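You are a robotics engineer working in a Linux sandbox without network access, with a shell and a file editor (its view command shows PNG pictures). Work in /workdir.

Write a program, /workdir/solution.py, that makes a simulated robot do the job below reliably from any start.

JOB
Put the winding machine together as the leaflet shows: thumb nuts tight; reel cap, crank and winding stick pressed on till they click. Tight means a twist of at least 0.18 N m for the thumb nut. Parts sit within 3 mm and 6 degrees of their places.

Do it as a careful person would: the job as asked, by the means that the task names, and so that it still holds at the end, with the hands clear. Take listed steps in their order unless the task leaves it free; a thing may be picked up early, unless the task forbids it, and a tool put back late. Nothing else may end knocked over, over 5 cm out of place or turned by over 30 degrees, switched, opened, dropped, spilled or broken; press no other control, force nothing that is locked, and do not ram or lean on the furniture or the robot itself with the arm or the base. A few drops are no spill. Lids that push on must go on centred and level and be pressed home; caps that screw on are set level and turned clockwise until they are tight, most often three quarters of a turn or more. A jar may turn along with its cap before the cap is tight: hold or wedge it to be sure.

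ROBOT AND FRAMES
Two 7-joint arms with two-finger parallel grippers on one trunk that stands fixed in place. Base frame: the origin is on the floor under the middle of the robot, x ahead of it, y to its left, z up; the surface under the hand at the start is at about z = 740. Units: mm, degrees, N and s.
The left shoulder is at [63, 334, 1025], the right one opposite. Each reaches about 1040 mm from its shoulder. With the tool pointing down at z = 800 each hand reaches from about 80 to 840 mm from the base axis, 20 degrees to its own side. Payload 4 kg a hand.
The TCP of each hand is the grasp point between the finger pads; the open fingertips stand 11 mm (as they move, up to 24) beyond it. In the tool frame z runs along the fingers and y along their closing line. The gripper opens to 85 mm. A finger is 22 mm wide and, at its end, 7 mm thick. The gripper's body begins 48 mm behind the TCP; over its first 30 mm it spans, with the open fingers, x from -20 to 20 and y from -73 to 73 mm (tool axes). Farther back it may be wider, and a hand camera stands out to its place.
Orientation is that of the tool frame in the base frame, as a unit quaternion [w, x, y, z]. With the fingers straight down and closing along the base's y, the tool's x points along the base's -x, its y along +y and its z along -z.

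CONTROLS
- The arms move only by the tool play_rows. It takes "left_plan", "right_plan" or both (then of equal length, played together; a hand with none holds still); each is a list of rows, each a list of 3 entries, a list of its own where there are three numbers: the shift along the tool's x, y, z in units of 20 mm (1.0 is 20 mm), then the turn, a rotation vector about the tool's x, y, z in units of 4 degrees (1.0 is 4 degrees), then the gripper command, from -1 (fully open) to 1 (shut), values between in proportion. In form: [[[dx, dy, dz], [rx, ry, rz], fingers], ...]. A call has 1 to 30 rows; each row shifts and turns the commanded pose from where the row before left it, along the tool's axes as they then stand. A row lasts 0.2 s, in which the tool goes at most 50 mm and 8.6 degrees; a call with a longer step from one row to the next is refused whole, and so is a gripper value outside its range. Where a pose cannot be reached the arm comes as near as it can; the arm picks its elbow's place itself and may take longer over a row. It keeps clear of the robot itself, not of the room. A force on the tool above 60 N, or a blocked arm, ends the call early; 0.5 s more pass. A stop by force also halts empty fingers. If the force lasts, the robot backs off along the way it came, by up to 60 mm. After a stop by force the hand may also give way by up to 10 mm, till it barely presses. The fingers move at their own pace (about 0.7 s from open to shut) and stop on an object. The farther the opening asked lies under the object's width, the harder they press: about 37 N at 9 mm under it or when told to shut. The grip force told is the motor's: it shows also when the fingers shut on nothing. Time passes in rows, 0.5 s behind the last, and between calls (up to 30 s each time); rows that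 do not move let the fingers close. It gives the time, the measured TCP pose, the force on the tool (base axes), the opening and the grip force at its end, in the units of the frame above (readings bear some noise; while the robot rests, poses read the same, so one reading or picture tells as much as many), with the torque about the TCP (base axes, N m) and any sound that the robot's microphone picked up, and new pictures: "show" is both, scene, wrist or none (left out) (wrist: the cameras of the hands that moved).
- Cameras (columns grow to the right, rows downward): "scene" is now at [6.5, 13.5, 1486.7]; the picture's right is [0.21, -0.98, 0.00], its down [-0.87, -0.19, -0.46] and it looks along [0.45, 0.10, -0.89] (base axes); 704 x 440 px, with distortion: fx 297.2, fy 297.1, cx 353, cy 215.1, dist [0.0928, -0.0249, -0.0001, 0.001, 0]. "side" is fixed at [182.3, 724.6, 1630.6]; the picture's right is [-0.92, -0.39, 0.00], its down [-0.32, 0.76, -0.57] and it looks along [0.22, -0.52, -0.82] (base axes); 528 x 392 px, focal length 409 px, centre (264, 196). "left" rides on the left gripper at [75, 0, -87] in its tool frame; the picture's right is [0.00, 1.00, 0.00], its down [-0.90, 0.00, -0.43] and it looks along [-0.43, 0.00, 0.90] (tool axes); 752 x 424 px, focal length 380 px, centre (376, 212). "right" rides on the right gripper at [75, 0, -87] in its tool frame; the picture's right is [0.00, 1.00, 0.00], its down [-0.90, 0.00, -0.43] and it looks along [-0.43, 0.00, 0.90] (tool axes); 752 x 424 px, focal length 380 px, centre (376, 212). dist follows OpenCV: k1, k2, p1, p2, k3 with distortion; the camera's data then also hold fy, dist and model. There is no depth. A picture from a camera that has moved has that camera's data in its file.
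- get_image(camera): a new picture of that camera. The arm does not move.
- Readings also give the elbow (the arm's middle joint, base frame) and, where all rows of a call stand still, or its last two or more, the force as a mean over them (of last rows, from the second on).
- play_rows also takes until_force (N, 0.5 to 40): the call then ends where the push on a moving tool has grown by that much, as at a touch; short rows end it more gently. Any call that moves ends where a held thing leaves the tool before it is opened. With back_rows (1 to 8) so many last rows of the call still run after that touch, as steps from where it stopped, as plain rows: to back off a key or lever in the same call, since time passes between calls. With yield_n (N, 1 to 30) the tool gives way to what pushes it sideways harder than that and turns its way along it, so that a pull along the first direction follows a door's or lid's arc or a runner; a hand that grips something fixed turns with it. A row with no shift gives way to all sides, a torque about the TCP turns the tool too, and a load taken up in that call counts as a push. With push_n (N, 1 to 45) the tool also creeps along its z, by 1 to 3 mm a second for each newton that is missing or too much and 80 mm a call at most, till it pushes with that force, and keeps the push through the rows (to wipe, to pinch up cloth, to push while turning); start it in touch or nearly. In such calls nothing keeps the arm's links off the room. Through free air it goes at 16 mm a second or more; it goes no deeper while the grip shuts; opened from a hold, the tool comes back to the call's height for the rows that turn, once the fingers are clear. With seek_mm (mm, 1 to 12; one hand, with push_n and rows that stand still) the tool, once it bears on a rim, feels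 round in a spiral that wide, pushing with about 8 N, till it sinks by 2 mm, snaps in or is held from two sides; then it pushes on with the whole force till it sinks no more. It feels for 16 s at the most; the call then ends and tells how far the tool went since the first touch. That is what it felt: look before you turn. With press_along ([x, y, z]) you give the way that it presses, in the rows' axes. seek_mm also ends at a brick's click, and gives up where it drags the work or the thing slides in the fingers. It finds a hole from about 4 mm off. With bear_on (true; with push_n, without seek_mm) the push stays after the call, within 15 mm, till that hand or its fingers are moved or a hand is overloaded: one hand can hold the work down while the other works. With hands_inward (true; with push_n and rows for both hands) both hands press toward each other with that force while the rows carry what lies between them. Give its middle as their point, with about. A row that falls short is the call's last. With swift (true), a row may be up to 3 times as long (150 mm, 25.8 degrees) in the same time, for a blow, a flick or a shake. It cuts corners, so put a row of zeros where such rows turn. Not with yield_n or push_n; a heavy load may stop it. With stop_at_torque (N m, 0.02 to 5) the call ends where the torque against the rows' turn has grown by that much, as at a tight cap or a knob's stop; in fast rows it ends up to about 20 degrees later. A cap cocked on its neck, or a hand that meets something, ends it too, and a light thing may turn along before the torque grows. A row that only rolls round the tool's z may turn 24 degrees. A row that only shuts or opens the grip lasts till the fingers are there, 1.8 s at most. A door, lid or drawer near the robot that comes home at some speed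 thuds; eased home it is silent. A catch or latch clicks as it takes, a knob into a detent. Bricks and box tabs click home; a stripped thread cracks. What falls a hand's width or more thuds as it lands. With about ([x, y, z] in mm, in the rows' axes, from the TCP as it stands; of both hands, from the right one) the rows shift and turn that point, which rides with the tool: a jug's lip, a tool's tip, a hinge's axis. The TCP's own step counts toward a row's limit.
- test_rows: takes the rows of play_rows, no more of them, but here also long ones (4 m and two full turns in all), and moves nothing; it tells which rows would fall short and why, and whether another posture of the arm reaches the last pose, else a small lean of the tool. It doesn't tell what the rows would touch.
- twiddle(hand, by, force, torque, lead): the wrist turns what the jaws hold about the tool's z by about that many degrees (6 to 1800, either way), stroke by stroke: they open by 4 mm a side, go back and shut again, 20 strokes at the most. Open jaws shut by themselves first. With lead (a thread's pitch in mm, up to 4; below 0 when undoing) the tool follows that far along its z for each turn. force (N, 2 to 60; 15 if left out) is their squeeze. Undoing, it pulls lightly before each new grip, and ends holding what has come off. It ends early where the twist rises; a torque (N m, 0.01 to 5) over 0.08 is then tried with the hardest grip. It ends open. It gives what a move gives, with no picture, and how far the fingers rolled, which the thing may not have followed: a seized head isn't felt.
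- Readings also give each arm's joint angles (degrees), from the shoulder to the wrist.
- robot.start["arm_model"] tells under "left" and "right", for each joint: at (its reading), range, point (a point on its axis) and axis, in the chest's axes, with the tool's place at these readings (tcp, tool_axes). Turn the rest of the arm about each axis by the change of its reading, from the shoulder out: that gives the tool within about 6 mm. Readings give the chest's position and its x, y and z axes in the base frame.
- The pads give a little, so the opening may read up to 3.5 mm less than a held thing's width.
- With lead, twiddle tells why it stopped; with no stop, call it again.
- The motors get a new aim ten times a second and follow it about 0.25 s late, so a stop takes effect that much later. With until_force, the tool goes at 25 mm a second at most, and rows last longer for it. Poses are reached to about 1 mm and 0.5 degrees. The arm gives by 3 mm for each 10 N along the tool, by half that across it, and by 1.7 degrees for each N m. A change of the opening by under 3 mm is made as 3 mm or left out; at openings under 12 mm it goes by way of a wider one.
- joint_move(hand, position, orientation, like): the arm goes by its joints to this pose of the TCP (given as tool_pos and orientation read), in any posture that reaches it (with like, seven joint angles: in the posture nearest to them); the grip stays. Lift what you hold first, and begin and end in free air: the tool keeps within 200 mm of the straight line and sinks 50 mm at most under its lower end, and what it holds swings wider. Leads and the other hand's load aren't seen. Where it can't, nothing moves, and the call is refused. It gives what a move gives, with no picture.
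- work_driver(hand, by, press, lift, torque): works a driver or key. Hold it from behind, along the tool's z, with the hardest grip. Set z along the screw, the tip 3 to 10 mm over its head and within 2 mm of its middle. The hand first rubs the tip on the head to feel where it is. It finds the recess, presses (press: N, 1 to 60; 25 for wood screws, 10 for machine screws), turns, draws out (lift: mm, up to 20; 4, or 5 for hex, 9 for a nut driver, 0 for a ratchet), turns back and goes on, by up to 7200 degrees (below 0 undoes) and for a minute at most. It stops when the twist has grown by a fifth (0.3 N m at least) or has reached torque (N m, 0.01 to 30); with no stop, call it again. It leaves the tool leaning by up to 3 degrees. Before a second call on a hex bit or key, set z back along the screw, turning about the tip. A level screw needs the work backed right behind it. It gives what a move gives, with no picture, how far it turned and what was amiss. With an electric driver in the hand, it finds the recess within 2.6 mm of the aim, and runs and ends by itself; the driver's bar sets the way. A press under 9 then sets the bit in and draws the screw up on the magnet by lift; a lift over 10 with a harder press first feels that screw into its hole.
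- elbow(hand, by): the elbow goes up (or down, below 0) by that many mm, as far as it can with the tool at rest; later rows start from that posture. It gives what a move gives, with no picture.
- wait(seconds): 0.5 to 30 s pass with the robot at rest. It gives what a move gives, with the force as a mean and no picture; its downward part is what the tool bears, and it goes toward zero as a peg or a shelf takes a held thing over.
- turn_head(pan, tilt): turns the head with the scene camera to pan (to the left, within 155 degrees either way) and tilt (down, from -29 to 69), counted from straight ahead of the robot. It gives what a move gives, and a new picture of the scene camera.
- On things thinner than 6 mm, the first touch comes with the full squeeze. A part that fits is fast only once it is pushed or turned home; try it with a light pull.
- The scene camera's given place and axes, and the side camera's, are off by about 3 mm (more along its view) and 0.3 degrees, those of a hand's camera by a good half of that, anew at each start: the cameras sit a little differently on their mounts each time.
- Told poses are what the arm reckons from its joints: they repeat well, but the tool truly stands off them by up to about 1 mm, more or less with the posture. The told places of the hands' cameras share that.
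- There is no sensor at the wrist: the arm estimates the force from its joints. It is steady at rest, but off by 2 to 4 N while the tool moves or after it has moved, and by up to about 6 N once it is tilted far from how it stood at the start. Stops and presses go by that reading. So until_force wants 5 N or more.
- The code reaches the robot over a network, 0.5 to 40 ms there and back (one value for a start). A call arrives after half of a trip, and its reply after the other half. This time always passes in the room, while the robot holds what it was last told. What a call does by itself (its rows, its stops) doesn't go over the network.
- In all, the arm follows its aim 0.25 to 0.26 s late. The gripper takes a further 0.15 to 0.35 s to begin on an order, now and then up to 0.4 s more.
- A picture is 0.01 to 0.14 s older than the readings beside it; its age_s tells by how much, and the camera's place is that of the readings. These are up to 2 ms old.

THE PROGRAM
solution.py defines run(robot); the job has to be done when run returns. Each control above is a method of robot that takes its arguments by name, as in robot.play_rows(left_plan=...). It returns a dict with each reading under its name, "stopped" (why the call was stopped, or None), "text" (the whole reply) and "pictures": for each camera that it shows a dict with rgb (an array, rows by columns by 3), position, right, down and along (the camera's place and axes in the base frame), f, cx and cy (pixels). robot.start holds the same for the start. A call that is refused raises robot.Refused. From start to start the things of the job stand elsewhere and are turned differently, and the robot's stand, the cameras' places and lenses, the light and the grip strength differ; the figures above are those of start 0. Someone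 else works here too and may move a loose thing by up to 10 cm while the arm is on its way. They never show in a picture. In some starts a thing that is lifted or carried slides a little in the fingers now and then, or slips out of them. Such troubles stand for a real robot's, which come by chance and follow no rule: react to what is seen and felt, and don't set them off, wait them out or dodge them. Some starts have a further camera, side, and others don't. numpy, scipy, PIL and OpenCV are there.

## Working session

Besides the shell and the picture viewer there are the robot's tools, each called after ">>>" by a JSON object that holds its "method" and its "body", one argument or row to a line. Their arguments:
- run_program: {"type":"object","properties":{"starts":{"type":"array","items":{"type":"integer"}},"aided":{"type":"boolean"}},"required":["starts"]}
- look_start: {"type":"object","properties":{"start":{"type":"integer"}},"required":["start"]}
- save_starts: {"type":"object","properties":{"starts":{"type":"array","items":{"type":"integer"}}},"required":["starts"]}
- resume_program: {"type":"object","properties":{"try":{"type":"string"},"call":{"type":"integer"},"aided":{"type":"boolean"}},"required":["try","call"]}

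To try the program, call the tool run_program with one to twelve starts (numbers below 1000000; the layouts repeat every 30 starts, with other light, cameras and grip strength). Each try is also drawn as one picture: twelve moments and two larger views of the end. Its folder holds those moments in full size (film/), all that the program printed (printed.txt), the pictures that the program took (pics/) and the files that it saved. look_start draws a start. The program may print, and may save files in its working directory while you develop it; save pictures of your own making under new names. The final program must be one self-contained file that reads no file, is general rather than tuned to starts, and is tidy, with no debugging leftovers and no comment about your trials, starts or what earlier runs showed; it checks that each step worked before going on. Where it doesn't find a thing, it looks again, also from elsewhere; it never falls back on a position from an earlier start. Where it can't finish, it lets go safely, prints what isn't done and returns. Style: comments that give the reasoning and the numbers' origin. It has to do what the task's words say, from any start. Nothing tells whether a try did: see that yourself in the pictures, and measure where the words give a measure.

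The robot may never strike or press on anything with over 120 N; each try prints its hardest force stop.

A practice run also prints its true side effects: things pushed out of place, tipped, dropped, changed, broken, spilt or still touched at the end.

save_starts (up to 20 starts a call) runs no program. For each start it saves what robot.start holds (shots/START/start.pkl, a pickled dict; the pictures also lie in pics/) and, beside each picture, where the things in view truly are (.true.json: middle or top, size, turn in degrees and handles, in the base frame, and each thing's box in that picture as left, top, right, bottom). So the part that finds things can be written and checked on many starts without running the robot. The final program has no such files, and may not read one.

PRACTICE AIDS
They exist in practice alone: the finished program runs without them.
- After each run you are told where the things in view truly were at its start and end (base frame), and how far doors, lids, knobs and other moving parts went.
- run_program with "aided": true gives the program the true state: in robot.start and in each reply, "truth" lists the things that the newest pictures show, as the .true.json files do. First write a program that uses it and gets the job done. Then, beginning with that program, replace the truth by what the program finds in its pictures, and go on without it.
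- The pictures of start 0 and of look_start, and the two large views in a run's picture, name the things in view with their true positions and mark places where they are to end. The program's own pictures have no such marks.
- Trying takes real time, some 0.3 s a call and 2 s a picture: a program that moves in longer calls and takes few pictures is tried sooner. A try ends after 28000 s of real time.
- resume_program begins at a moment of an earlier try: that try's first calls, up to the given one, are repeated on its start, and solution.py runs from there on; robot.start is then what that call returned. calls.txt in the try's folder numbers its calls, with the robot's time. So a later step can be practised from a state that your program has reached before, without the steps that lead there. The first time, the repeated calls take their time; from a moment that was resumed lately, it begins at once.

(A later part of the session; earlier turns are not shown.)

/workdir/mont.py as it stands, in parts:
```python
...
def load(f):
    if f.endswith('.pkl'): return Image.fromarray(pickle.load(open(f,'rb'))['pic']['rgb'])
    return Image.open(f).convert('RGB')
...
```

```bash
cd /workdir && cat src/f_things.py src/g_arm.py
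```

```text
# ---------------------------------------------------------------- loose parts

KIT = Counter({'spindle wheel': 1, 'idler wheel': 1, 'drive wheel': 1, 'sleeve': 2, 'bridge bar': 1, 'thumb nut': 3,
               'disc': 2, 'spring': 1, 'roller': 1, 'reel': 1, 'stick': 1, 'crank': 1, 'cap': 1, 'block': 1})
REVERSIBLE = {'sleeve', 'spring', 'roller', 'reel', 'idler wheel', 'bridge bar', 'block'}   # alike at both ends
ROUND = set(KIT) - {'bridge bar', 'crank', 'block'}


def resting(model, R, lift=0.0):
    """The pose in which the model, turned by R, rests on z = lift with its middle over the origin."""
    lowest = min((solid.vertices() @ R[2]).min() for solid in model.solids)
    return Pose(-(R @ model.middle) * [1, 1, 0] + (lift - lowest) * UP, R)


@lru_cache(None)
def ways_to_rest(kind):
    """The plans of a part, one for each way in which it can rest."""
    model = MODELS[kind]

    def all_round(R, span, step, lift=0.0):
        return Plan(model, resting(model, R, lift), np.arange(0, span, step))

    if kind == 'block':
        return [all_round(np.eye(3), 180, 10)]
    if kind == 'bridge bar':
        return [all_round(np.eye(3), 180, 2, lift) for lift in (TRESTLE.hi[2], 0)]
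    if kind == 'crank':     # lying, its thin knob sinks by 4 degrees
        return [all_round(R, 360, 10) for R in [np.eye(3)] + [turn((0, 1, 0), 4) @ turn((1, 0, 0), a) for a in (90, -90)]]
    # A turned part rests on a side of its profile's hull that lies under its middle.
    profile = np.vstack([np.column_stack([sign * solid.r, solid.z]) for solid in model.solids for sign in (1, -1)])
    hull = profile[ConvexHull(profile).vertices]
    plans = [all_round(np.eye(3), 1, 1)]
    if kind in ('thumb nut', 'disc', 'cap'):
        plans.append(all_round(turn((0, 1, 0), 180), 1, 1))
    for a, b in zip(hull, np.roll(hull, -1, 0)):
        along = ([0, model.skin[:, 2].mean()] - a) @ (b - a) / ((b - a) @ (b - a))
        if b[1] - a[1] > 4 and 0 < along < 1:
            R = turn((0, 1, 0), 90 + math.degrees(math.atan2(a[0] - b[0], b[1] - a[1])))
            plans.append(all_round(R, 180 if kind in REVERSIBLE else 360, 15))
    return plans


class Thing:
    def __init__(self, kind, pose, model=None):
        self.kind, self.pose, self.model = kind, pose, model or MODELS[kind]
        self.score = self.evidence = 0.0

    @property
    def middle(self):
        return self.pose(self.model.middle)

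    @property
    def tilt(self):
        return angle_between(self.pose.R[:, 2], UP)

    def overlaps(self, other):
        """Whether the two cannot both be there: they share room, or this one is all but hidden under the other."""
        if np.linalg.norm(self.middle - other.middle) > self.model.radius + other.model.radius:
            return False
        core, other_core = (a.pose(a.model.skin - 2.5 * a.model.normals) for a in (self, other))
        return (other.model.contains(other.pose.local(core)).mean() > 0.05
                or self.model.contains(self.pose.local(other_core)).mean() > 0.05
                or other.model.hides(other.pose.local(core), other.pose.local(self.middle + 1000 * UP)).mean() > 0.6)

    def measure(self, views, shift=2.0, reaches=(4, 3, 2, 1.5)):
        """Fits the pose to the pictures and scores the match."""
        if self.kind in ROUND and not 20 < self.tilt < 160:
            free = freedom(shift, shift, 0.7)
        elif self.kind in ROUND or self.kind == 'crank':
            free = freedom(shift, shift, 1, 4, 4, 5)
        else:
            free = freedom(shift, shift, 0.7, 0, 0, 3)
        self.pose = fit(self.model, self.pose, views, free, reaches)
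        return self.judge(views)

    def judge(self, views):
        """Edges and colours must both match. A large shape that matches is
        better evidence than a small one, which may be a piece of another."""
        edges, count = edge_support(self.model, self.pose, views)
        self.score = edges * colour_support(self.model, self.pose, views) ** 0.3 if count > 15 else 0.0
        self.evidence = (self.score - 0.3) * len(self.model.skin) ** 0.25
        return self


def recognise(sweeps, wanted, known):
    """The parts that the sweeps show, at most as many of each kind as wanted.
    Kinds not found clearly at first are sought more widely among the rest."""
    found, chosen = [], []
    for breadth in (1, 8):
        sure = [thing for thing in chosen if thing.score > 0.55]
        for sweep in sweeps:
            allowed = ~sweep.covered(known + sure)
            for kind, count in (wanted - Counter(thing.kind for thing in sure)).items():
                for plan in ways_to_rest(kind):
                    poses = sweep.peaks(plan, allowed, count + breadth)
                    found += [Thing(kind, pose).measure(sweep.views) for pose in poses]
        chosen = []
        for thing in sorted(found, key=lambda thing: -thing.evidence):
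            if (thing.score > 0.4 and sum(other.kind == thing.kind for other in chosen) < wanted[thing.kind]
                    and not any(thing.overlaps(other) for other in known + chosen)):
                chosen.append(thing)
    recognise.found = found
    return chosen

# ---------------------------------------------------------------- the arms

DOWN = np.diag([-1.0, 1.0, -1.0])       # fingers down, camera on the robot's side
# The hand camera in the tool's frame, from the robot's description.
HAND_CAMERA = Pose((75, 0, -87), np.column_stack([(0, 1, 0), unit(np.array([-0.9034, 0, -0.4288])),
                                                  unit(np.array([-0.4288, 0, 0.9034]))]))


def pointing_down(yaw):
    return turn(UP, yaw) @ DOWN


def tip_reach(opening):
    """How far the fingertips stand beyond the TCP. The fingers swing on 57 mm
    links; this gives the stated 11 mm when open and 24 mm when shut."""
    return math.sqrt(57.15 ** 2 - (opening / 2 - 4.9) ** 2) - 32.7


def grip_command(opening):
    return float(np.clip(1 - opening / 42.5, -1, 1))


def hand_model(opening):
    """Boxes round the fingers, their links, the body and the camera."""
    tip, inner = tip_reach(opening), opening / 2
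    boxes = [Box((-20, -38 - inner * 0.83, -80), (20, 38 + inner * 0.83, -48)),
             Box((-46, -46, -320), (80, 46, -105)), Box((-38, -42, -105), (38, 42, -70))]
    for side in (-1, 1):
        for half, y0, y1, z0, z1 in ((11, inner, inner + 7.5, tip - 40, tip),
                                     (8, inner + 7, inner + 14, tip - 40, tip - 14),
                                     (14, inner + 2, inner + 28, tip - 62, tip - 36),
                                     (20, 0.4 * inner, inner + 24, -60, tip - 44)):
            ys = sorted((side * y0, side * y1))
            boxes.append(Box((-half, ys[0], z0), (half, ys[1], z1)))
    return Model(boxes, spacing=2.0)


class Trouble(Exception):
    """A step went wrong in a way that looking again may mend."""


class Arm:
    """One arm. Rows are relative, so the commanded pose is kept here as aim."""

    def __init__(self, link, name):
        self.link, self.name = link, name
        self.side = 1 if name == 'left' else -1
        model = link.robot.start['arm_model'][name]
        points = np.array(model['point'])
        self.shoulder = np.array([*points[0, :2], points[1, 2]]) + link.reading['chest position']
        self.upper = np.linalg.norm(points[3] - points[1])
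        self.fore = np.linalg.norm(points[5] - points[3])
        self.hand = np.linalg.norm(model['tcp'] - points[5])
        self.aim = self.pose
        self.asked = self.opening
        self.mount_error = Pose()

    def read(self, what):
        return self.link.reading[f'{self.name}_{what}']

    @property
    def pose(self):
        w, x, y, z = self.read('orientation')
        return Pose(self.read('tool_pos'), Rotation.from_quat([x, y, z, w]).as_matrix())

    @property
    def opening(self):
        return self.read('grip_width')

    @property
    def force(self):
        return np.array(self.read('ft_force'))

    def joints_for(self, pose):
        """Joint angles for a pose with the elbow straight up, or None."""
        to_wrist = pose.t - self.hand * pose.R[:, 2] - self.shoulder
        span = np.linalg.norm(to_wrist)
        cosine = (span ** 2 - self.upper ** 2 - self.fore ** 2) / (2 * self.upper * self.fore)
        if abs(cosine) > 1:
            return None
        elbow, azimuth = math.acos(cosine), heading(to_wrist)
        lift = math.acos(to_wrist[2] / span) - math.atan2(self.fore * math.sin(elbow),
                                                          self.upper + self.fore * cosine)
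        forearm = turn(UP, azimuth) @ turn((0, 1, 0), math.degrees(lift + elbow))
        w = forearm.T @ pose.R
        roll, spin = math.atan2(w[1, 2], w[0, 2]), math.atan2(-w[2, 1], w[2, 0])
        return np.degrees([-self.side * math.radians(azimuth), lift, 0, elbow,
                           self.side * roll, math.acos(np.clip(w[2, 2], -1, 1)), self.side * spin])

    def slack(self, pose):
        """Degrees to spare at the joint nearest to its end or to a singular
        posture; below zero the pose is out of reach."""
        q = self.joints_for(pose)
        if q is None:
            return -90.0
        return min(q[3] - 5, 145 - q[3], 115 - q[5], q[5] - 12, 120 - abs(q[4]), 168 - abs(q[6]), 120 - abs(q[0]))

    def within_reach(self, pose):
        """The pose, drawn in toward easy reach till the arm can take it."""
        away = (pose.t - self.shoulder) * [1, 1, 0]
        inward = unit(away) * np.sign(450 - np.linalg.norm(away))
        return next((p for p in (pose.shifted(d * inward) for d in range(0, 300, 5)) if self.slack(p) > 3), pose)

    def path(self, start, goal, step, degrees=8.0):
        """Poses on the straight way to goal. The wrist rolls the way round
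        that its last joint allows."""
        cross = np.cross(start.R[:, 2], goal.R[:, 2])
        tilt = angle_between(start.R[:, 2], goal.R[:, 2])
        axis = cross if np.linalg.norm(cross) > 1e-9 else UP
        roll = heading((start.R.T @ turn(axis, -tilt) @ goal.R)[:, 0])
        q0, q1 = self.joints_for(start), self.joints_for(goal)
        if q0 is not None and q1 is not None:
            roll += 360 * round((self.side * (q1[6] - q0[6]) - roll) / 360)
        n = max(1, math.ceil(np.linalg.norm(goal.t - start.t) / step), math.ceil(math.hypot(tilt, roll) / degrees))
        return [Pose(start.t + s * (goal.t - start.t), turn(axis, s * tilt) @ start.R @ turn(UP, s * roll))
                for s in np.arange(1, n + 1) / n]

    def play(self, poses, **options):
        """Follows the poses, one a row. Returns why it stopped early, or None."""
        for first in range(0, len(poses), 30):
            rows, at = [], self.aim
            for pose in poses[first:first + 30]:
                step = at.inverse() @ pose
                rows.append([(step.t / 20).tolist(), (np.degrees(rotvec(step.R)) / 4).tolist(),
                             grip_command(self.asked)])
                at = pose
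            stopped = self.link.call('play_rows', **{f'{self.name}_plan': rows}, **options)['stopped']
            self.aim = self.pose if stopped or 'push_n' in options else at
            if stopped:
                return stopped
        return None

    def move(self, *goals, step=40.0, rest=0, **options):
        poses, at = [], self.aim
        for goal in goals:
            poses += self.path(at, goal, step)
            at = goal
        return self.play(poses + [at] * rest, **options)

    def set_opening(self, opening):
        self.asked = opening
        self.play([self.aim] * 3)

    def take_posture(self, pose):
        """Goes to pose by the joints, elbow up, whatever the posture was."""
        x, y, z, w = Rotation.from_matrix(pose.R).as_quat()
        self.link.call('joint_move', hand=self.name, position=pose.t.tolist(), orientation=[w, x, y, z],
                       like=self.joints_for(pose).tolist())
        self.aim = pose

    def look(self):
        picture = self.link.call('get_image', camera=self.name)['pictures'][self.name]
        view = View(picture, self.mount_error)
        view.tool = view.told @ HAND_CAMERA.inverse()       # finer than the rounded quaternion
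        view.blockers.append((hand_model(self.opening), view.tool))
        return view


class Link:
    """The robot and its newest readings."""

    def __init__(self, robot):
        self.robot, self.reading = robot, dict(robot.start)

    def call(self, control, **arguments):
        reply = getattr(self.robot, control)(**arguments)
        self.reading.update(reply)
        return reply
```

```bash
cd /workdir && cat dev.py x2.py x3.py t_det.py
```

```text
"""dev helpers: exec the sources into this namespace"""
import glob,pickle,json,sys,time,os
for _f in sorted(glob.glob('/workdir/src/[a-y]_*.py')): exec(compile(open(_f).read(),_f,'exec'))
from PIL import Image
def PK(f): return pickle.load(open(f,'rb'))['pic']
def overlay(view,items,box=None,sc=3,gain=1.3,pad=14):
    """items: (model,pose[,colour])"""
    pts=[(view.project(view.edges(it[0],it[1])[0]),view.edges(it[0],it[1])[2],it[2] if len(it)>2 else (0,255,0)) for it in items]
    if box is None:
        c=view.project(items[0][1](items[0][0].skin)); box=(*(c.min(0)-pad),*(c.max(0)+pad))
    x0,y0,x1,y1=[int(v) for v in box]; x0=min(max(x0,0),view.size[0]-8);y0=min(max(y0,0),view.size[1]-8);x1=max(min(x1,view.size[0]),x0+8);y1=max(min(y1,view.size[1]),y0+8)
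    im=np.clip(view.rgb[y0:y1,x0:x1]*gain,0,255).astype('uint8')
    im=cv2.resize(im,None,fx=sc,fy=sc,interpolation=cv2.INTER_CUBIC)
    for uv,w,col in pts:
        for (u,v),ww in zip(uv,w):
            cv2.circle(im,(int(((u-x0+.5)*sc-.5)*16),int(((v-y0+.5)*sc-.5)*16)),16 if sc>1.5 else 8,col if ww==1 else (255,0,255),-1,cv2.LINE_AA,4)
    return np.ascontiguousarray(im[::-1,::-1]) if view.dist is None else im
def sheet(ims,out='/tmp/m.png',width=1600):
    x=y=h=0;pos=[]
    for m in ims:
        if x+m.shape[1]>width and x: x=0;y+=h;h=0
        pos.append((x,y));x+=m.shape[1]+2;h=max(h,m.shape[0]+2)
    W=np.zeros((y+h,max(p[0]+m.shape[1] for p,m in zip(pos,ims)),3),'uint8')
    for (x,y),m in zip(pos,ims): W[y:y+m.shape[0],x:x+m.shape[1]]=m
    Image.fromarray(W).save(out)
def label(im,s):
    im=np.ascontiguousarray(im)
    for i,t in enumerate(s.split('\n')): cv2.putText(im,t,(2,12+13*i),0,0.42,(255,255,0),1,cv2.LINE_AA)
    return im
def PIC(f):
    """picture dict from a run's png"""
    d=json.load(open(f[:-4]+'.json')); d={k:(np.array(v) if isinstance(v,list) else v) for k,v in d.items()}
    d['rgb']=np.array(Image.open(f).convert('RGB')); return d
def WV(f,mount=Pose(),opening=85):
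    v=View(PIC(f),mount); v.tool=v.told@HAND_CAMERA.inverse(); v.blockers.append((hand_model(opening),v.tool)); return v
def survey_of(run,hand):
    c=pickle.load(open(f'{run}/cal.pkl','rb'))[hand]
    fs=sorted(glob.glob(f'{run}/pics/*_{hand}.png'))[1:]
    m=Pose(*c['mount'])
    return [WV(f,m) for f in fs],Pose(*c['plate']),Pose(*c['tray'])
def tune(build,params,cases,free,steps=(1,.5,.25),rounds=2):
    """coordinate ascent on edge support; cases: [pose,views]"""
    def score(p,refit=True):
        m=build(**p); s=0
        for c in cases:
            q=fit(m,c[0],c[1],free,(2,1.5)); s+=edge_support(m,q,c[1])[0]
        return s/len(cases)
    for st in steps:
        for _ in range(rounds):
            m=build(**params)
            for c in cases: c[0]=fit(m,c[0],c[1],free)
            best=score(params)
            for k in params:
                for d in (st,-st):
                    moved=False
                    while True:
                        p=dict(params); p[k]+=d; s=score(p)
                        if s>best+1e-4: best=s;params=p;moved=True
                        else: break
                    if moved: break
            print(st,round(best,3),params,flush=True)
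    return params
NAMES = {'drive wheel': 'drive wheel', 'idler wheel': 'idler wheel', 'spindle wheel': 'spindle wheel', 'spacer sleeve': 'sleeve', 'bridge bar': 'bridge bar', 'tension disc': 'disc',
         'tension spring': 'spring', 'strip reel': 'reel', 'guide roller': 'roller', 'thumb nut': 'thumb nut', 'reel cap': 'cap', 'hand crank': 'crank'}
TRUTH=pickle.load(open('/workdir/truth30.pkl','rb'))
def truth_of(run): return [dict(t,kind=NAMES[t['name']]) for t in TRUTH[int(run.split('start')[1])%30]]
RUNS=sorted(glob.glob('/workdir/runs/00[79]_*'))
def load_sweeps(run):
  sweeps=[];known=[]
  for hand in ('left','right'):
    V,plate,tr=survey_of(run,hand); V=V[3:7]; side=1 if hand=='left' else -1
    tray=locate(FELT,Pose([*tr.t[:2],745],tr.R),V)
    g=tray(np.stack([*np.meshgrid(np.linspace(-110,110,20),np.linspace(-120,120,20)),np.zeros((20,20))],-1).reshape(-1,3))
    g=np.median(np.vstack([log_colour(sample(v.rgb,v.project(g[v.sees(g)])[None])[0]) for v in V if v.sees(g).any()]),0)
    for v in V: v.grey=g
    def floor(plan,tray=tray):
        q=(plan-tray.t[:2])@tray.R[:2,:2]; return np.where((np.abs(q)<(128,143)).all(-1),745.,740.)
    c=tray([(-side*x,y,0) for x in (-150,270) for y in (-170,200)])
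    sweeps.append(Sweep(V,c.min(0),c.max(0),floor)); known+=[Thing('tray',tray,RIM),Thing('plate',plate,PLATE)]
  return sweeps,known,plate
def show(th,V,n=2,sc=3):
    V2=[v for v in V if v.sees(th.pose(th.model.skin)).mean()>.5][:n]
    return [label(overlay(v,[(th.model,th.pose)],sc=sc,pad=16),f'{th.kind} t{th.tilt:.0f}\n{th.score:.2f} e{edge_support(th.model,th.pose,[v])[0]:.2f} c{colour_support(th.model,th.pose,[v]):.2f}') for v in V2]

import pickle, time
def run(robot):
    t0 = time.time()
    L = Link(robot); A = {n: Arm(L, n) for n in ('left', 'right')}
    scene = View(robot.start['pictures']['scene'])
    plate, c = find_patch(scene, greenness, (280, 130), (560, 0, 750), 350, range(-120, -59, 3))
    out = {'plate0': (plate.t, plate.R)}
    for n, a in A.items():
        try:
            a.take_posture(Pose((380, 380 * a.side, 1080), pointing_down(90 * a.side)))
        except robot.Refused as e:
            print('REFUSED', n, e)
        d = np.array(a.read('joint angles')) - a.joints_for(a.aim)
        if np.abs(d).max() > 15 or L.reading['stopped']: print(n, 'posture off', d.round(), L.reading['stopped'])
    for n, a in A.items():
        park = Pose((350, 450 * a.side, 980), pointing_down(90 * a.side))
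        for yaw in (200, 110, 20):
            R = pointing_down(yaw * a.side)
            a.move(a.within_reach(Pose(plate.t * [1, 1, 0] + 865 * UP + 10 * R[:, 0], R)), rest=3)
            a.look()
        tray, c = find_patch(scene, greyness, (240, 266), plate((-310 * a.side, -10, -5)), 90, range(-114, -65, 2))
        out[n] = dict(tray=(tray.t, tray.R))
        yaw0 = heading(tray.R[:, 0]) + 90
        for x in (-100, 0, 100, 200):
            p = a.within_reach(Pose(tray((-a.side * x, 0, 150)), pointing_down(90 * a.side + yaw0)))
            a.move(p, rest=3); a.look()
        if n == 'left': a.move(park)
    pickle.dump(out, open('cal.pkl', 'wb'))
    print('wall', round(t0 % 10000), round(time.time() % 10000))

import pickle
NAMES = {'drive wheel': 'drive wheel', 'idler wheel': 'idler wheel', 'spindle wheel': 'spindle wheel', 'spacer sleeve': 'sleeve', 'bridge bar': 'bridge bar', 'tension disc': 'disc',
         'tension spring': 'spring', 'strip reel': 'reel', 'guide roller': 'roller', 'thumb nut': 'thumb nut', 'reel cap': 'cap', 'hand crank': 'crank'}
GRIP = {'spindle wheel': (12, 18), 'drive wheel': (12, 18), 'idler wheel': (38, 3), 'sleeve': (18, 4), 'bridge bar': (28, 0), 'thumb nut': (25.5, 4), 'disc': (26, 1.5), 'spring': (13, 3),
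        'roller': (20, 1.5), 'reel': (50, 1.5), 'cap': (18, 2.5), 'stick': (28, 3), 'crank': (19, 2)}
STEPS = [('spindle wheel', 'spindle', 3, 20), ('idler wheel', 'idler', 3, 20), ('drive wheel', 'drive', 3, 20), ('sleeve', 'left stud', 0, 41), ('sleeve', 'right stud', 0, 41), ('bridge bar', None, 20, 50),
         ('thumb nut', 'left stud', 28, 41), ('thumb nut', 'right stud', 28, 41), ('disc', 'tension', 0, 45), ('disc', 'tension', 8, 45), ('spring', 'tension', 16, 45), ('thumb nut', 'tension', 32, 45),
         ('roller', 'roller', 0, 29), ('reel', 'reel', 0, 39), ('cap', 'reel', 26, 39), ('crank', 'drive', 36, 50), ('stick', 'spindle', 34, 50)]
def short(L):
    t = L.reading['text']
    return ' | '.join(l for l in t.split('\n') if not l.startswith(('left_', 'right_', 't:', 'chest', 'head', 'truth')))[:400]
def run(robot):
    L = Link(robot); A = {n: Arm(L, n) for n in ('left', 'right')}
    scene = View(robot.start['pictures']['scene'])
    plate, c = find_patch(scene, greenness, (280, 130), (560, 0, 748), 350, range(-120, -59, 3))
    things = {}
    for t in TRUTH:
        k = NAMES[t['name']]; p = level(*t['centre'][:2], t['foot_top_z'][0], t['yaw'])
        things[(k, *t['centre'])] = [k, p @ level(-17, 0, 0) if k == 'crank' else p]
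    things = list(things.values())
    tray = find_patch(scene, greyness, (240, 266), plate((310, -10, -3)), 90, range(-114, -65, 2))[0]
    things.append(['stick', [p for k, p in things if k == 'crank'][0] @ level(-72, 8, 0)])
    for n, a in A.items():
        a.take_posture(Pose((380, 380 * a.side, 1080), pointing_down(90 * a.side)))
    for n, a in A.items():
        a.park = Pose((350, 450 * a.side, 980), pointing_down(90 * a.side))
        a.move(a.park); views = []
        for yaw in (20, 110, 200):
            R = pointing_down(yaw * a.side)
            a.move(a.within_reach(Pose(plate.t * [1, 1, 0] + 865 * UP + 10 * R[:, 0], R)), rest=3)
            views.append(a.look())
        a.mount_error, a.plate, sup = calibrate(views, plate)
        print(n, a.mount_error.t.round(1), a.plate.t.round(1), round(heading(a.plate.R[:, 0]), 2), round(sup, 2))
        a.move(a.park)
    pickle.dump({n: dict(mount=(a.mount_error.t, a.mount_error.R), plate=(a.plate.t, a.plate.R), tray=(tray.t, tray.R)) for n, a in A.items()}, open('cal.pkl', 'wb'))
    mounted = []; last = None
    def at(p, z): return Pose([p.t[0], p.t[1], z], p.R)
    def settle(a, goal):
        for _ in range(2):
            e = goal.t - a.pose.t
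            if np.abs(e).max() < 0.25: break
            a.play([a.aim.shifted(e)] * 3)
    for kind, pin, seat, top in STEPS:
        i = [k for k, p in things].index(kind); _, pose = things.pop(i); m = MODELS[kind]
        a = A['left' if pose.t[1] > plate.t[1] else 'right']
        if last is not None and last is not a: last.move(last.park)
        last = a
        width, tip = GRIP[kind]
        yaw = 90 * a.side
        if kind in ('bridge bar', 'crank'): yaw = heading(pose.R[:, 0])
        def grasp(p): return Pose(p.t + UP * (tip + tip_reach(width)), pointing_down(yaw))
        a.asked = 85
        g = grasp(pose); over = at(g.shifted(-55 * g.R[:, 0]), 870)
        a.move(at(a.aim, 870), over, rest=3); V = [a.look()]
        a.move(g.shifted(UP * (m.hi[2] + 10 - tip)), rest=3); V.append(a.look())
        p = fit(m, pose, V, freedom(4, 4, 0, 0, 0, 2), (10, 7, 4, 2, 1.5))
        p = fit(m, p, V, freedom(1, 1, .7, 0, 0, 1), (2, 1.5))
        print('\n==', kind, a.name, 'seen', (p.t - pose.t).round(1), 'sup', round(edge_support(m, p, V)[0], 2))
        if kind in ('bridge bar', 'crank'): yaw = heading(p.R[:, 0])
        else: p = level(*p.t, yaw)
        g = grasp(p); a.asked = width + 12
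        a.move(g.shifted(UP * (m.hi[2] + 10 - tip)), rest=4)
        s = a.move(g, step=5, rest=3, until_force=8); settle(a, g)
        a.asked = 0; a.play([a.aim] * 5)
        held = a.pose.inverse() @ p; held.t[1] = 0
        v = a.look(); q = fit(m, v.tool @ held, [v], freedom(1, .3, .1, 0, 1, 0, axes=v.tool.R))
        print(' grip', s, 'w', a.opening, a.read('finger_force'), 'F', a.force, 'held', held.t.round(1), 'fit', v.tool.local(q.t).round(1), round(edge_support(m, q, [v])[0], 2))
        xy = PINS[pin][:2] if pin else (36, 30)
        def goal(z): return a.plate @ level(*xy, z, 0 if kind in ('bridge bar', 'crank') or a.side < 0 else 180) @ held.inverse()
        a.move(at(a.aim, 870), at(goal(0), 870), goal(top + 6), rest=3)
        v = a.look(); q = fit(m, v.tool @ held, [v], freedom(1, .3, .1, 0, 1, 0, axes=v.tool.R))
        v.blockers += [(m, q)] + [(mm, a.plate @ pp) for mm, pp in mounted]
        pl = fit(PLATE, a.plate, [v], freedom(1, 1, 0.2, 0, 0, .3), (3, 2, 1.5))
        print(' hover w', a.opening, 'fit', v.tool.local(q.t).round(1), 'pin shift', (pl((*xy, 0)) - a.plate((*xy, 0))).round(2), round(edge_support(PLATE, pl, [v])[0], 2), 'err', (a.pose.t - a.aim.t).round(1))
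        settle(a, goal(top + 6))
        off = a.aim.t - goal(top + 6).t
        s = a.move(goal(seat - 3).shifted(off), step=2, rest=2, until_force=8)
        z = lambda: a.plate.local((a.pose @ held).t).round(1) - [*xy, 0]
        print(' down', z(), 'F', a.force, short(L))
        if kind == 'thumb nut':
            for _ in range(3):
                L.call('twiddle', hand=a.name, by=1800, force=15, torque=0.25, lead=2); a.aim = a.pose
                print(' twiddle', z(), a.opening, a.read('torque'), short(L))
                if 'twist' in L.reading['text']: break
        elif kind in ('cap', 'crank', 'stick'):
            for f in (20, 45):
                a.play([a.aim] * 6, push_n=f); print(' push', f, z(), a.force, short(L))
                if 'click' in L.reading['text']: break
        elif z()[2] > seat + 2:
            a.play([a.aim] * 3, push_n=10, seek_mm=3); print(' seek', z(), a.force, short(L))
        a.set_opening(width + 8)
        a.move(a.aim.shifted(UP * (top - seat + 25)), step=15, rest=3)
        v = a.look(); v.blockers += [(mm, a.plate @ pp) for mm, pp in mounted if a.plate(pp.t)[2] > 748 + seat]
        q = fit(m, a.plate @ level(*xy, seat), [v], freedom(.4, .4, 4), (8, 5, 3, 2, 1.5))
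        print(' seen at', (a.plate.local(q.t) - [*xy, 0]).round(1), round(edge_support(m, q, [v])[0], 2))
        mounted.append((m, a.plate.inverse() @ q))
    a.move(at(a.aim, 920), a.park)
from dev import *
for run in RUNS[int(sys.argv[1])::int(sys.argv[2])]:
  t0=time.time(); sweeps,known,plate=load_sweeps(run)
  ch=recognise(sweeps,KIT,known); found=recognise.found; T=truth_of(run); o=[]
  for th in ch:
    d=min([np.linalg.norm(th.middle-t['centre']) for t in T if t['kind']==th.kind] or [0])
    riv=max([(f.evidence-th.evidence,f.kind,round(f.tilt),round(f.score,2)) for f in found if f is not th and f.overlaps(th) and (f.kind!=th.kind or angle_between(f.pose.R[:,2],th.pose.R[:,2])>30)] or [(-9,)])
    V=sweeps[int(th.middle[1]<plate.t[1])].views
    if th.score<.6 or th.tilt>3 or d>2.5 or riv[0]>-.25 or th.kind=='stick': o.append(f"{th.kind[:7]} {th.score:.2f}(e{edge_support(th.model,th.pose,V)[0]:.2f} c{colour_support(th.model,th.pose,V):.2f})"+(f" t{th.tilt:.0f}" if th.tilt>3 else '')+(f" ERR{d:.0f}" if d>2.5 else '')+(f" RIV{riv[0]:.2f}{riv[1:]}" if riv[0]>-.25 else ''))
  rest=max([(round(f.score,2),f.kind,round(f.tilt)) for f in found if not any(f.overlaps(c) for c in ch+known)])
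  print(run[-7:],len(ch),f'{time.time()-t0:.0f}s',', '.join(o),'| rest',rest,flush=True)
```

```bash
cd /workdir && cat runs/008_start16/printed.txt | cut -c1-330 | head -120; ls runs; ls runs/008_start16 | head; ls pics | head
```

```text
left [-1.8  0.6  1.1] [526.1   6.5 748. ] -90.44 0.53
right [-0.1 -1.4 -1.9] [525.6   9.2 748. ] -90.02 0.85

== spindle wheel right seen [-0.7 -0.6 -2.3] sup 0.77
 grip None w 12.0 40.9 F [-1.2  0.4  0.9] held [ 0.9  0.  42.4] fit [ 1.6  0.3 42.4] 0.71
 hover w 12.0 fit [ 1.2  0.3 42.4] pin shift [ 0.35 -0.1   0.38] 0.82 err [-0.7 -0.2  0.5]
 down [0.3 0.4 3.1] F [-2.5  0.2  4. ] right joints allow a turn about the tool's z of: [260.0, -150.0]
 seen at [ 0.5 -0.2  2.4] 0.78

== idler wheel right seen [-0.2 -0.9 -1.8] sup 0.67
 grip None w 37.6 41.0 F [-1.6  0.   1.9] held [-0.8  0.  25.6] fit [ 0.5  0.3 25.6] 0.65
 hover w 37.6 fit [ 0.5  0.2 25.6] pin shift [ 0.22 -0.04  0.1 ] 0.86 err [-0.8  0.5  0.1]
 down [0.2 0.6 3.3] F [-2.   0.8  6.9] right joints allow a turn about the tool's z of: [270.0, -150.0]
 seen at [ 0.5 -0.3  1.6] 0.72

== drive wheel right seen [-0.7 -1.2 -3.1] sup 0.77
 grip None w 12.0 41.2 F [-2.5  0.8  1.3] held [-0.4  0.  43.3] fit [ 0.3  0.3 43.3] 0.72
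 hover w 12.0 fit [ 0.3  0.5 43.3] pin shift [ 0.31 -0.15  0.5 ] 0.86 err [-1.3  0.9 -0. ]
 down [-0.2  0.9  1.8] F [-1.9 -0.6  5.6] right joints allow a turn about the tool's z of: [280.0, -150.0]
 seen at [0.7 0.3 1.1] 0.78

== sleeve left seen [ 2.1 -1.9 -0.6] sup 0.61
 grip None w 18.1 40.1 F [ 0.5 -0.5 -1.4] held [-0.8  0.  28.5] fit [-0.5  0.1 28.5] 0.41
 hover w 18.1 fit [-1.3  0.3 28.5] pin shift [0.29 0.9  0.01] 0.42 err [-0.3 -0.   0.2]
 down [-1.2  0.2 39.9] F [ 1.7 -2.2  1.2] left joints allow a turn about the tool's z of: [150.0, -280.0] | stopped in row 7 (left hand): the force on the tool changed by as much as was asked; the commanded pose now lies on the row's line, as far along as the tool got
 seek [-1.8  0.1  1.4] [ 2.7 -1.2  1.9] left joints allow a turn about the tool's z of: [150.0, -280.0] | the left tool went since the first touch: [-0.4, 0.6, -38.6] | stopped in row 3 (left hand): it sank and bears again, or is held from two sides; the commanded pose is now the measured one
 seen at [-0.4  2.2  3.2] 0.67

== sleeve left seen [ 1.9 -2.3 -0.3] sup 0.51
 grip None w 18.1 40.8 F [ 2.2 -1.3 -0.2] held [ 0.4  0.  27.8] fit [ 0.   0.2 27.8] 0.45
 hover w 18.1 fit [ 0.8  0.1 27.8] pin shift [ 1.36 -0.36  0.01] 0.47 err [1.1 0.6 0.3]
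 down [-0.6  1.1 29.5] F [5.4 0.6 0.2] left joints allow a turn about the tool's z of: [140.0, -240.0] | stopped in row 13 (left hand): the force on the tool changed by as much as was asked; the commanded pose now lies on the row's line, as far along as the tool got
 seek [-1.2  1.4  1.9] [2.6 1.2 2.2] left joints allow a turn about the tool's z of: [140.0, -240.0] | the left tool went since the first touch: [0.8, 0.4, -27.5] | stopped in row 3 (left hand): it sank and bears again, or is held from two sides; the commanded pose is now the measured one
 seen at [-0.4  3.5  2.6] 0.67

== bridge bar right seen [-0.8  0.2 -0.4] sup 0.87
 grip None w 27.9 40.9 F [-0.4  1.   2. ] held [-0.3  0.  23.9] fit [ 1.2  0.1 23.9] 0.86
 hover w 27.9 fit [ 1.1  0.2 23.9] pin shift [ 0.06 -0.04  0.21] 0.85 err [-2.3 -0.   0.4]
 down [-0.3  0.7 21.5] F [-2.8  0.3  5.2] right joints allow a turn about the tool's z of: [270.0, -150.0]
 seen at [-0.2 -0.  20.9] 0.73

== thumb nut left seen [ 1.6 -2.5  0.4] sup 0.59
 grip None w 25.6 41.0 F [ 1.7 -1.6 -0.6] held [ 0.5  0.  27.8] fit [-0.3  0.1 27.8] 0.31
 hover w 25.6 fit [ 0.5 -0.7 27.8] pin shift [0.19 0.78 0.05] 0.45 err [ 0.9  0.1 -0.8]
 down [-0.7  0.5 40.8] F [ 1.5 -0.9 -0.9] left joints allow a turn about the tool's z of: [150.0, -280.0] | stopped in row 7 (left hand): the force on the tool changed by as much as was asked; the commanded pose now lies on the row's line, as far along as the tool got
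 twiddle [-3.6  0.6 40.8] 38.4 [-0.01, 0.56, 0.0] fingers rolled: 850.0 | strokes: 6
 twiddle [-3.3  3.4 43.2] 0.0 [0.12, 0.21, 0.01] fingers rolled: 540.0 | strokes: 4 | stopped: the grip shut on nothing
 twiddle [-3.3  3.4 43.2] 0.0 [0.15, 0.21, 0.0] fingers rolled: 0.0 | strokes: 0 | stopped: the jaws are shut, and hold nothing
 seen at [-0.2  0.2 27.9] 0.18

== thumb nut left seen [ 2.  -2.5  0. ] sup 0.6
 grip None w 25.6 40.6 F [ 2.4 -2.3 -0.5] held [-0.2  0.  27.9] fit [-1.1  0.1 27.9] 0.33
 hover w 25.6 fit [-0.5 -0.5 27.9] pin shift [ 1.76 -0.23  0.07] 0.51 err [ 0.1 -0.1  0.4]
 down [-1.2  1.5 37.1] F [3.6 0.3 0.6] left joints allow a turn about the tool's z of: [150.0, -240.0] | stopped in row 9 (left hand): the force on the tool changed by as much as was asked; the commanded pose now lies on the row's line, as far along as the tool got
 twiddle [-3.6  1.3 33.5] 38.4 [0.25, 0.44, 0.08] fingers rolled: 850.0 | strokes: 6
 twiddle [-3.3  2.  33. ] 38.4 [0.15, 0.08, 0.09] fingers rolled: 710.0 | strokes: 5
 twiddle [-4.2  0.8 31.4] 38.8 [0.07, 0.09, 0.14] fingers rolled: 604.0 | strokes: 6 | stopped: the twist at the wrist rose to the torque asked for
 seen at [ 0.7 -0.4 26.6] 0.31

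== disc left seen [ 1.  -3.   0.4] sup 0.59
 grip None w 26.0 41.2 F [ 2.4  0.5 -0.1] held [-0.5  0.  26.4] fit [-1.4 -0.4 26.4] 0.32
 hover w 26.0 fit [-0.7 -0.5 26.4] pin shift [ 1.43  1.91 -0.65] 0.6 err [0.5 0.7 0.3]
 down [0.2 0.  2.4] F [ 3.3 -0.4 -0.7] left joints allow a turn about the tool's z of: [160.0, -280.0] | stopped in row 28 (left hand): the force on the tool changed by as much as was asked; the commanded pose now lies on the row's line, as far along as the tool got
 seek [-0.6  1.1  2.4] [ 0.9 -0.6 -1.8] left joints allow a turn about the tool's z of: [160.0, -280.0] | the left tool went since the first touch: [1.2, 0.9, 0.0] | stopped in row 3 (left hand): it sank and bears again, or is held from two sides; the commanded pose is now the measured one
 seen at [-0.2  2.8  3.3] 0.73

== disc left seen [ 0.9 -2.8  0.2] sup 0.59
 grip None w 26.0 41.0 F [ 3.  -1.7 -0.9] held [-0.1  0.  25.7] fit [-0.5 -0.5 25.7] 0.29
 hover w 26.0 fit [-0.6 -0.8 25.7] pin shift [ 0.76  2.33 -0.21] 0.52 err [ 0.4  0.2 -0.4]
 down [-0.1  0.1 10.1] F [ 2.2 -1.4  1.1] left joints allow a turn about the tool's z of: [160.0, -280.0] | stopped in row 24 (left hand): the force on the tool changed by as much as was asked; the commanded pose now lies on the row's line, as far along as the tool got
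 seek [-1.1  0.8 10.1] [ 1.9 -1.4  0.2] left joints allow a turn about the tool's z of: [160.0, -280.0] | the left tool went since the first touch: [1.0, 0.9, 0.0] | stopped in row 3 (left hand): it sank and bears again, or is held from two sides; the commanded pose is now the measured one
 seen at [-0.3  2.9 10.9] 0.79

== spring left seen [ 0.8 -2.6 -0.2] sup 0.58
 grip None w 13.1 40.9 F [ 1.7 -1.2 -0.3] held [-0.8  0.  27.3] fit [-0.8  0.2 27.3] 0.51
 hover w 13.1 fit [-1.   0.1 27.3] pin shift [ 1.5  -0.88 -0.67] 0.55 err [ 0.9 -0.2  0.1]
 down [-0.2  0.2 17.7] F [ 0.5 -1.5  1. ] left joints allow a turn about the tool's z of: [160.0, -280.0] | stopped in row 20 (left hand): the force on the tool changed by as much as was asked; the commanded pose now lies on the row's line, as far along as the tool got
 seen at [-0.  -0.1 16.2] 0.39

== thumb nut left seen [ 2.  -2.4  0.1] sup 0.59
 grip None w 26.0 40.4 F [ 2.  -0.9 -2.3] held [-0.5  0.  28. ] fit [-1.2 -0.2 28. ] 0.38
 hover w 26.0 fit [-1.1 -0.4 28. ] pin shift [ 0.86  2.92 -0.34] 0.53 err [ 0.2 -0.1 -0.1]
 down [-0.5  0.2 41.3] F [ 1.9 -0.7  1. ] left joints allow a turn about the tool's z of: [160.0, -280.0] | stopped in row 8 (left hand): the force on the tool changed by as much as was asked; the commanded pose now lies on the row's line, as far along as the tool got
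 twiddle [-3.2  0.7 39. ] 38.8 [0.33, 0.23, 0.09] fingers rolled: 860.0 | strokes: 6
 twiddle [-2.3  1.1 36.2] 38.8 [0.05, 0.38, 0.1] fingers rolled: 900.0 | strokes: 6
 twiddle [-3.3  0.2 35.4] 39.5 [0.0, -0.01, 0.19] fingers rolled: 399.0 | strokes: 5 | stopped: the twist at the wrist rose to the torque asked for
 seen at [-2.8  2.5 33.2] 0.72

== roller left seen [ 1.8 -2.8  1.1] sup 0.61
 grip None w 19.9 40.5 F [ 1.9 -0.3 -1.1] held [-0.   0.  24.9] fit [ 0.1  0.  24.9] 0.36
 hover w 19.9 fit [-0.   0.2 24.9] pin shift [-0.44  1.14  0.01] 0.28 err [-0.8  0.5  0.2]
 down [-0.2  0.6  3.2] F [ 1.5 -0.9  1. ] left joints allow a turn about the tool's z of: [170.0, -270.0] | stopped in row 19 (left hand): the force on the tool changed by as much as was asked; the commanded pose now lies on the row's line, as far along as the tool got
 seek [0.2 0.9 3. ] [-0.7  1.5  9.5] left joints allow a turn about the tool's z of: [170.0, -270.0] | the left tool went since the first touch: [0.2, -0.9, -0.2]
 seen at [-0.   2.5  3.1] 0.68

== reel left seen [ 1.9 -2.4  0.8] sup 0.59
 grip stopped in row 4 (left hand): the force on the tool changed by as much as was asked; the commanded pose now lies on the row's line, as far along as the tool got w 70.9 25.5 F [ 1.2  0.4 22.8] held [ 2.5  0.  28.2] fit [ 2.6  0.  28.2] 0.21
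 hover w 0.0 fit [ 3.3  0.2 28.2] pin shift [0. 0. 0.] 0.0 err [0. 0. 0.]
Traceback (most recent call last):
  File "solution.py", line 747, in run
    settle(a, goal(top + 6))
    ~~~~~~^^^^^^^^^^^^^^^^^^
  File "solution.py", line 714, in settle
    a.play([a.aim.shifted(e)] * 3)
    ~~~~~~^^^^^^^^^^^^^^^^^^^^^^^^
  File "solution.py", line 629, in play
    stopped = self.link.call('play_rows', **{f'{self.name}_plan': rows}, **options)['stopped']
              ~~~~~~~~~~~~~~^^^^^^^^^^^^^^^^^^^^^^^^^^^^^^^^^^^^^^^^^^^^^^^^^^^^^^^
  File "solution.py", line 668, in call
    reply = getattr(self.robot, control)(**arguments)
Refused: row 1 steps farther than a row can; nothing moved
003_start0
004_start0
005_start23
006_start28
007_start1
007_start5
007_start8
008_start16
009_start33
009_start36
009_start40
009_start42
009_start47
009_start48
009_start53
009_start54
cal.pkl
calls.txt
film
film.png
pics
printed.txt
solution.py
```

View /workdir/start0/pics/000_scene.png

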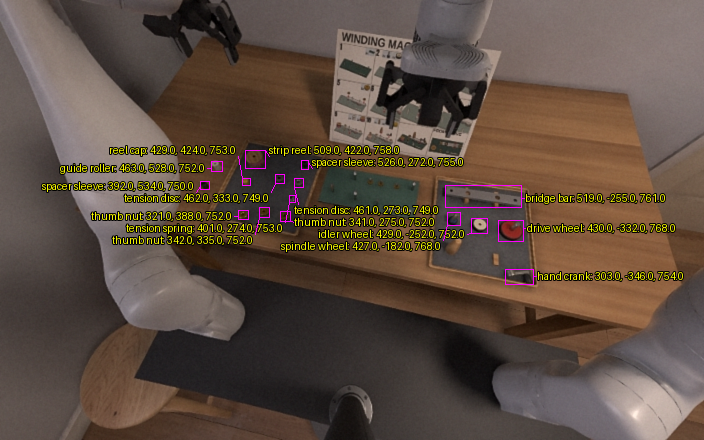

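```bash
cd /workdir && cat mont.py; ls runs/009_start42/pics | head -40; python3 mont.py 2 1 runs/009_start42/pics/*_right.png 2>&1 | tail -2; python3 -c "
import pickle
T=pickle.load(open('truth30.pkl','rb'))
print(T[12][0]); 
for t in T[12]: print(t['name'],t['centre'],t.get('size'),t.get('yaw'),t.get('tilt'))
"
```

```text
import sys,pickle
from PIL import Image
def load(f):
    if f.endswith('.pkl'): return Image.fromarray(pickle.load(open(f,'rb'))['pic']['rgb'])
    return Image.open(f).convert('RGB')
cols=int(sys.argv[1]); sc=float(sys.argv[2]); fs=sys.argv[3:]
ims=[load(f) for f in fs]
ims=[m.rotate(180) if m.size==(752,424) else m for m in ims]
ims=[m.resize((int(m.width*sc),int(m.height*sc)),Image.LANCZOS) for m in ims]
w=max(m.width for m in ims);h=max(m.height for m in ims)
W=Image.new('RGB',(w*cols,h*((len(ims)+cols-1)//cols)))
for i,m in enumerate(ims): W.paste(m,((i%cols)*w,(i//cols)*h))
W.save('/tmp/m.png')
000_left.json
000_left.png
000_right.json
000_right.png
000_scene.json
000_scene.png
000_side.json
000_side.png
006_left.json
006_left.png
008_left.json
008_left.png
011_left.json
011_left.png
013_left.json
013_left.png
015_left.json
015_left.png
018_left.json
018_left.png
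020_left.json
020_left.png
024_right.json
024_right.png
026_right.json
026_right.png
029_right.json
029_right.png
031_right.json
031_right.png
034_right.json
034_right.png
036_right.json
036_right.png
038_right.json
038_right.png
{'name': 'drive wheel', 'centre': [434.0, -435.0, 768.0], 'size': [56.0, 56.0, 47.0], 'yaw': -93.0, 'tilt': 0, 'foot_top_z': [745.0, 792.0]}
drive wheel [434.0, -435.0, 768.0] [56.0, 56.0, 47.0] -93.0 0
idler wheel [326.0, -343.0, 752.0] [38.0, 38.0, 14.0] -141.0 0
spindle wheel [443.0, -285.0, 768.0] [24.0, 24.0, 47.0] -93.0 0
spacer sleeve [327.0, 260.0, 755.0] [18.0, 18.0, 20.0] 83.0 0
spacer sleeve [532.0, 180.0, 755.0] [18.0, 18.0, 20.0] -90.0 0
bridge bar [528.0, -365.0, 761.0] [200.0, 28.0, 8.0] -93.0 0
tension disc [467.0, 240.0, 749.0] [26.0, 26.0, 8.0] -90.0 0
tension disc [467.0, 180.0, 749.0] [26.0, 26.0, 8.0] -90.0 0
tension spring [407.0, 180.0, 753.0] [13.0, 13.0, 16.0] -90.0 0
strip reel [569.0, 431.0, 753.0] [50.0, 50.0, 26.0] 149.0 0
guide roller [482.0, 421.0, 752.0] [20.0, 20.0, 24.0] 113.0 0
thumb nut [328.0, 336.0, 752.0] [26.0, 26.0, 14.0] -144.0 0
thumb nut [369.0, 418.0, 747.0] [26.0, 26.0, 14.0] -83.0 0
thumb nut [347.0, 180.0, 752.0] [26.0, 26.0, 14.0] -90.0 0
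reel cap [432.0, 330.0, 753.0] [18.0, 18.0, 16.0] -90.0 0
hand crank [328.0, -422.0, 754.0] [54.0, 20.0, 36.0] 43.0 100
```

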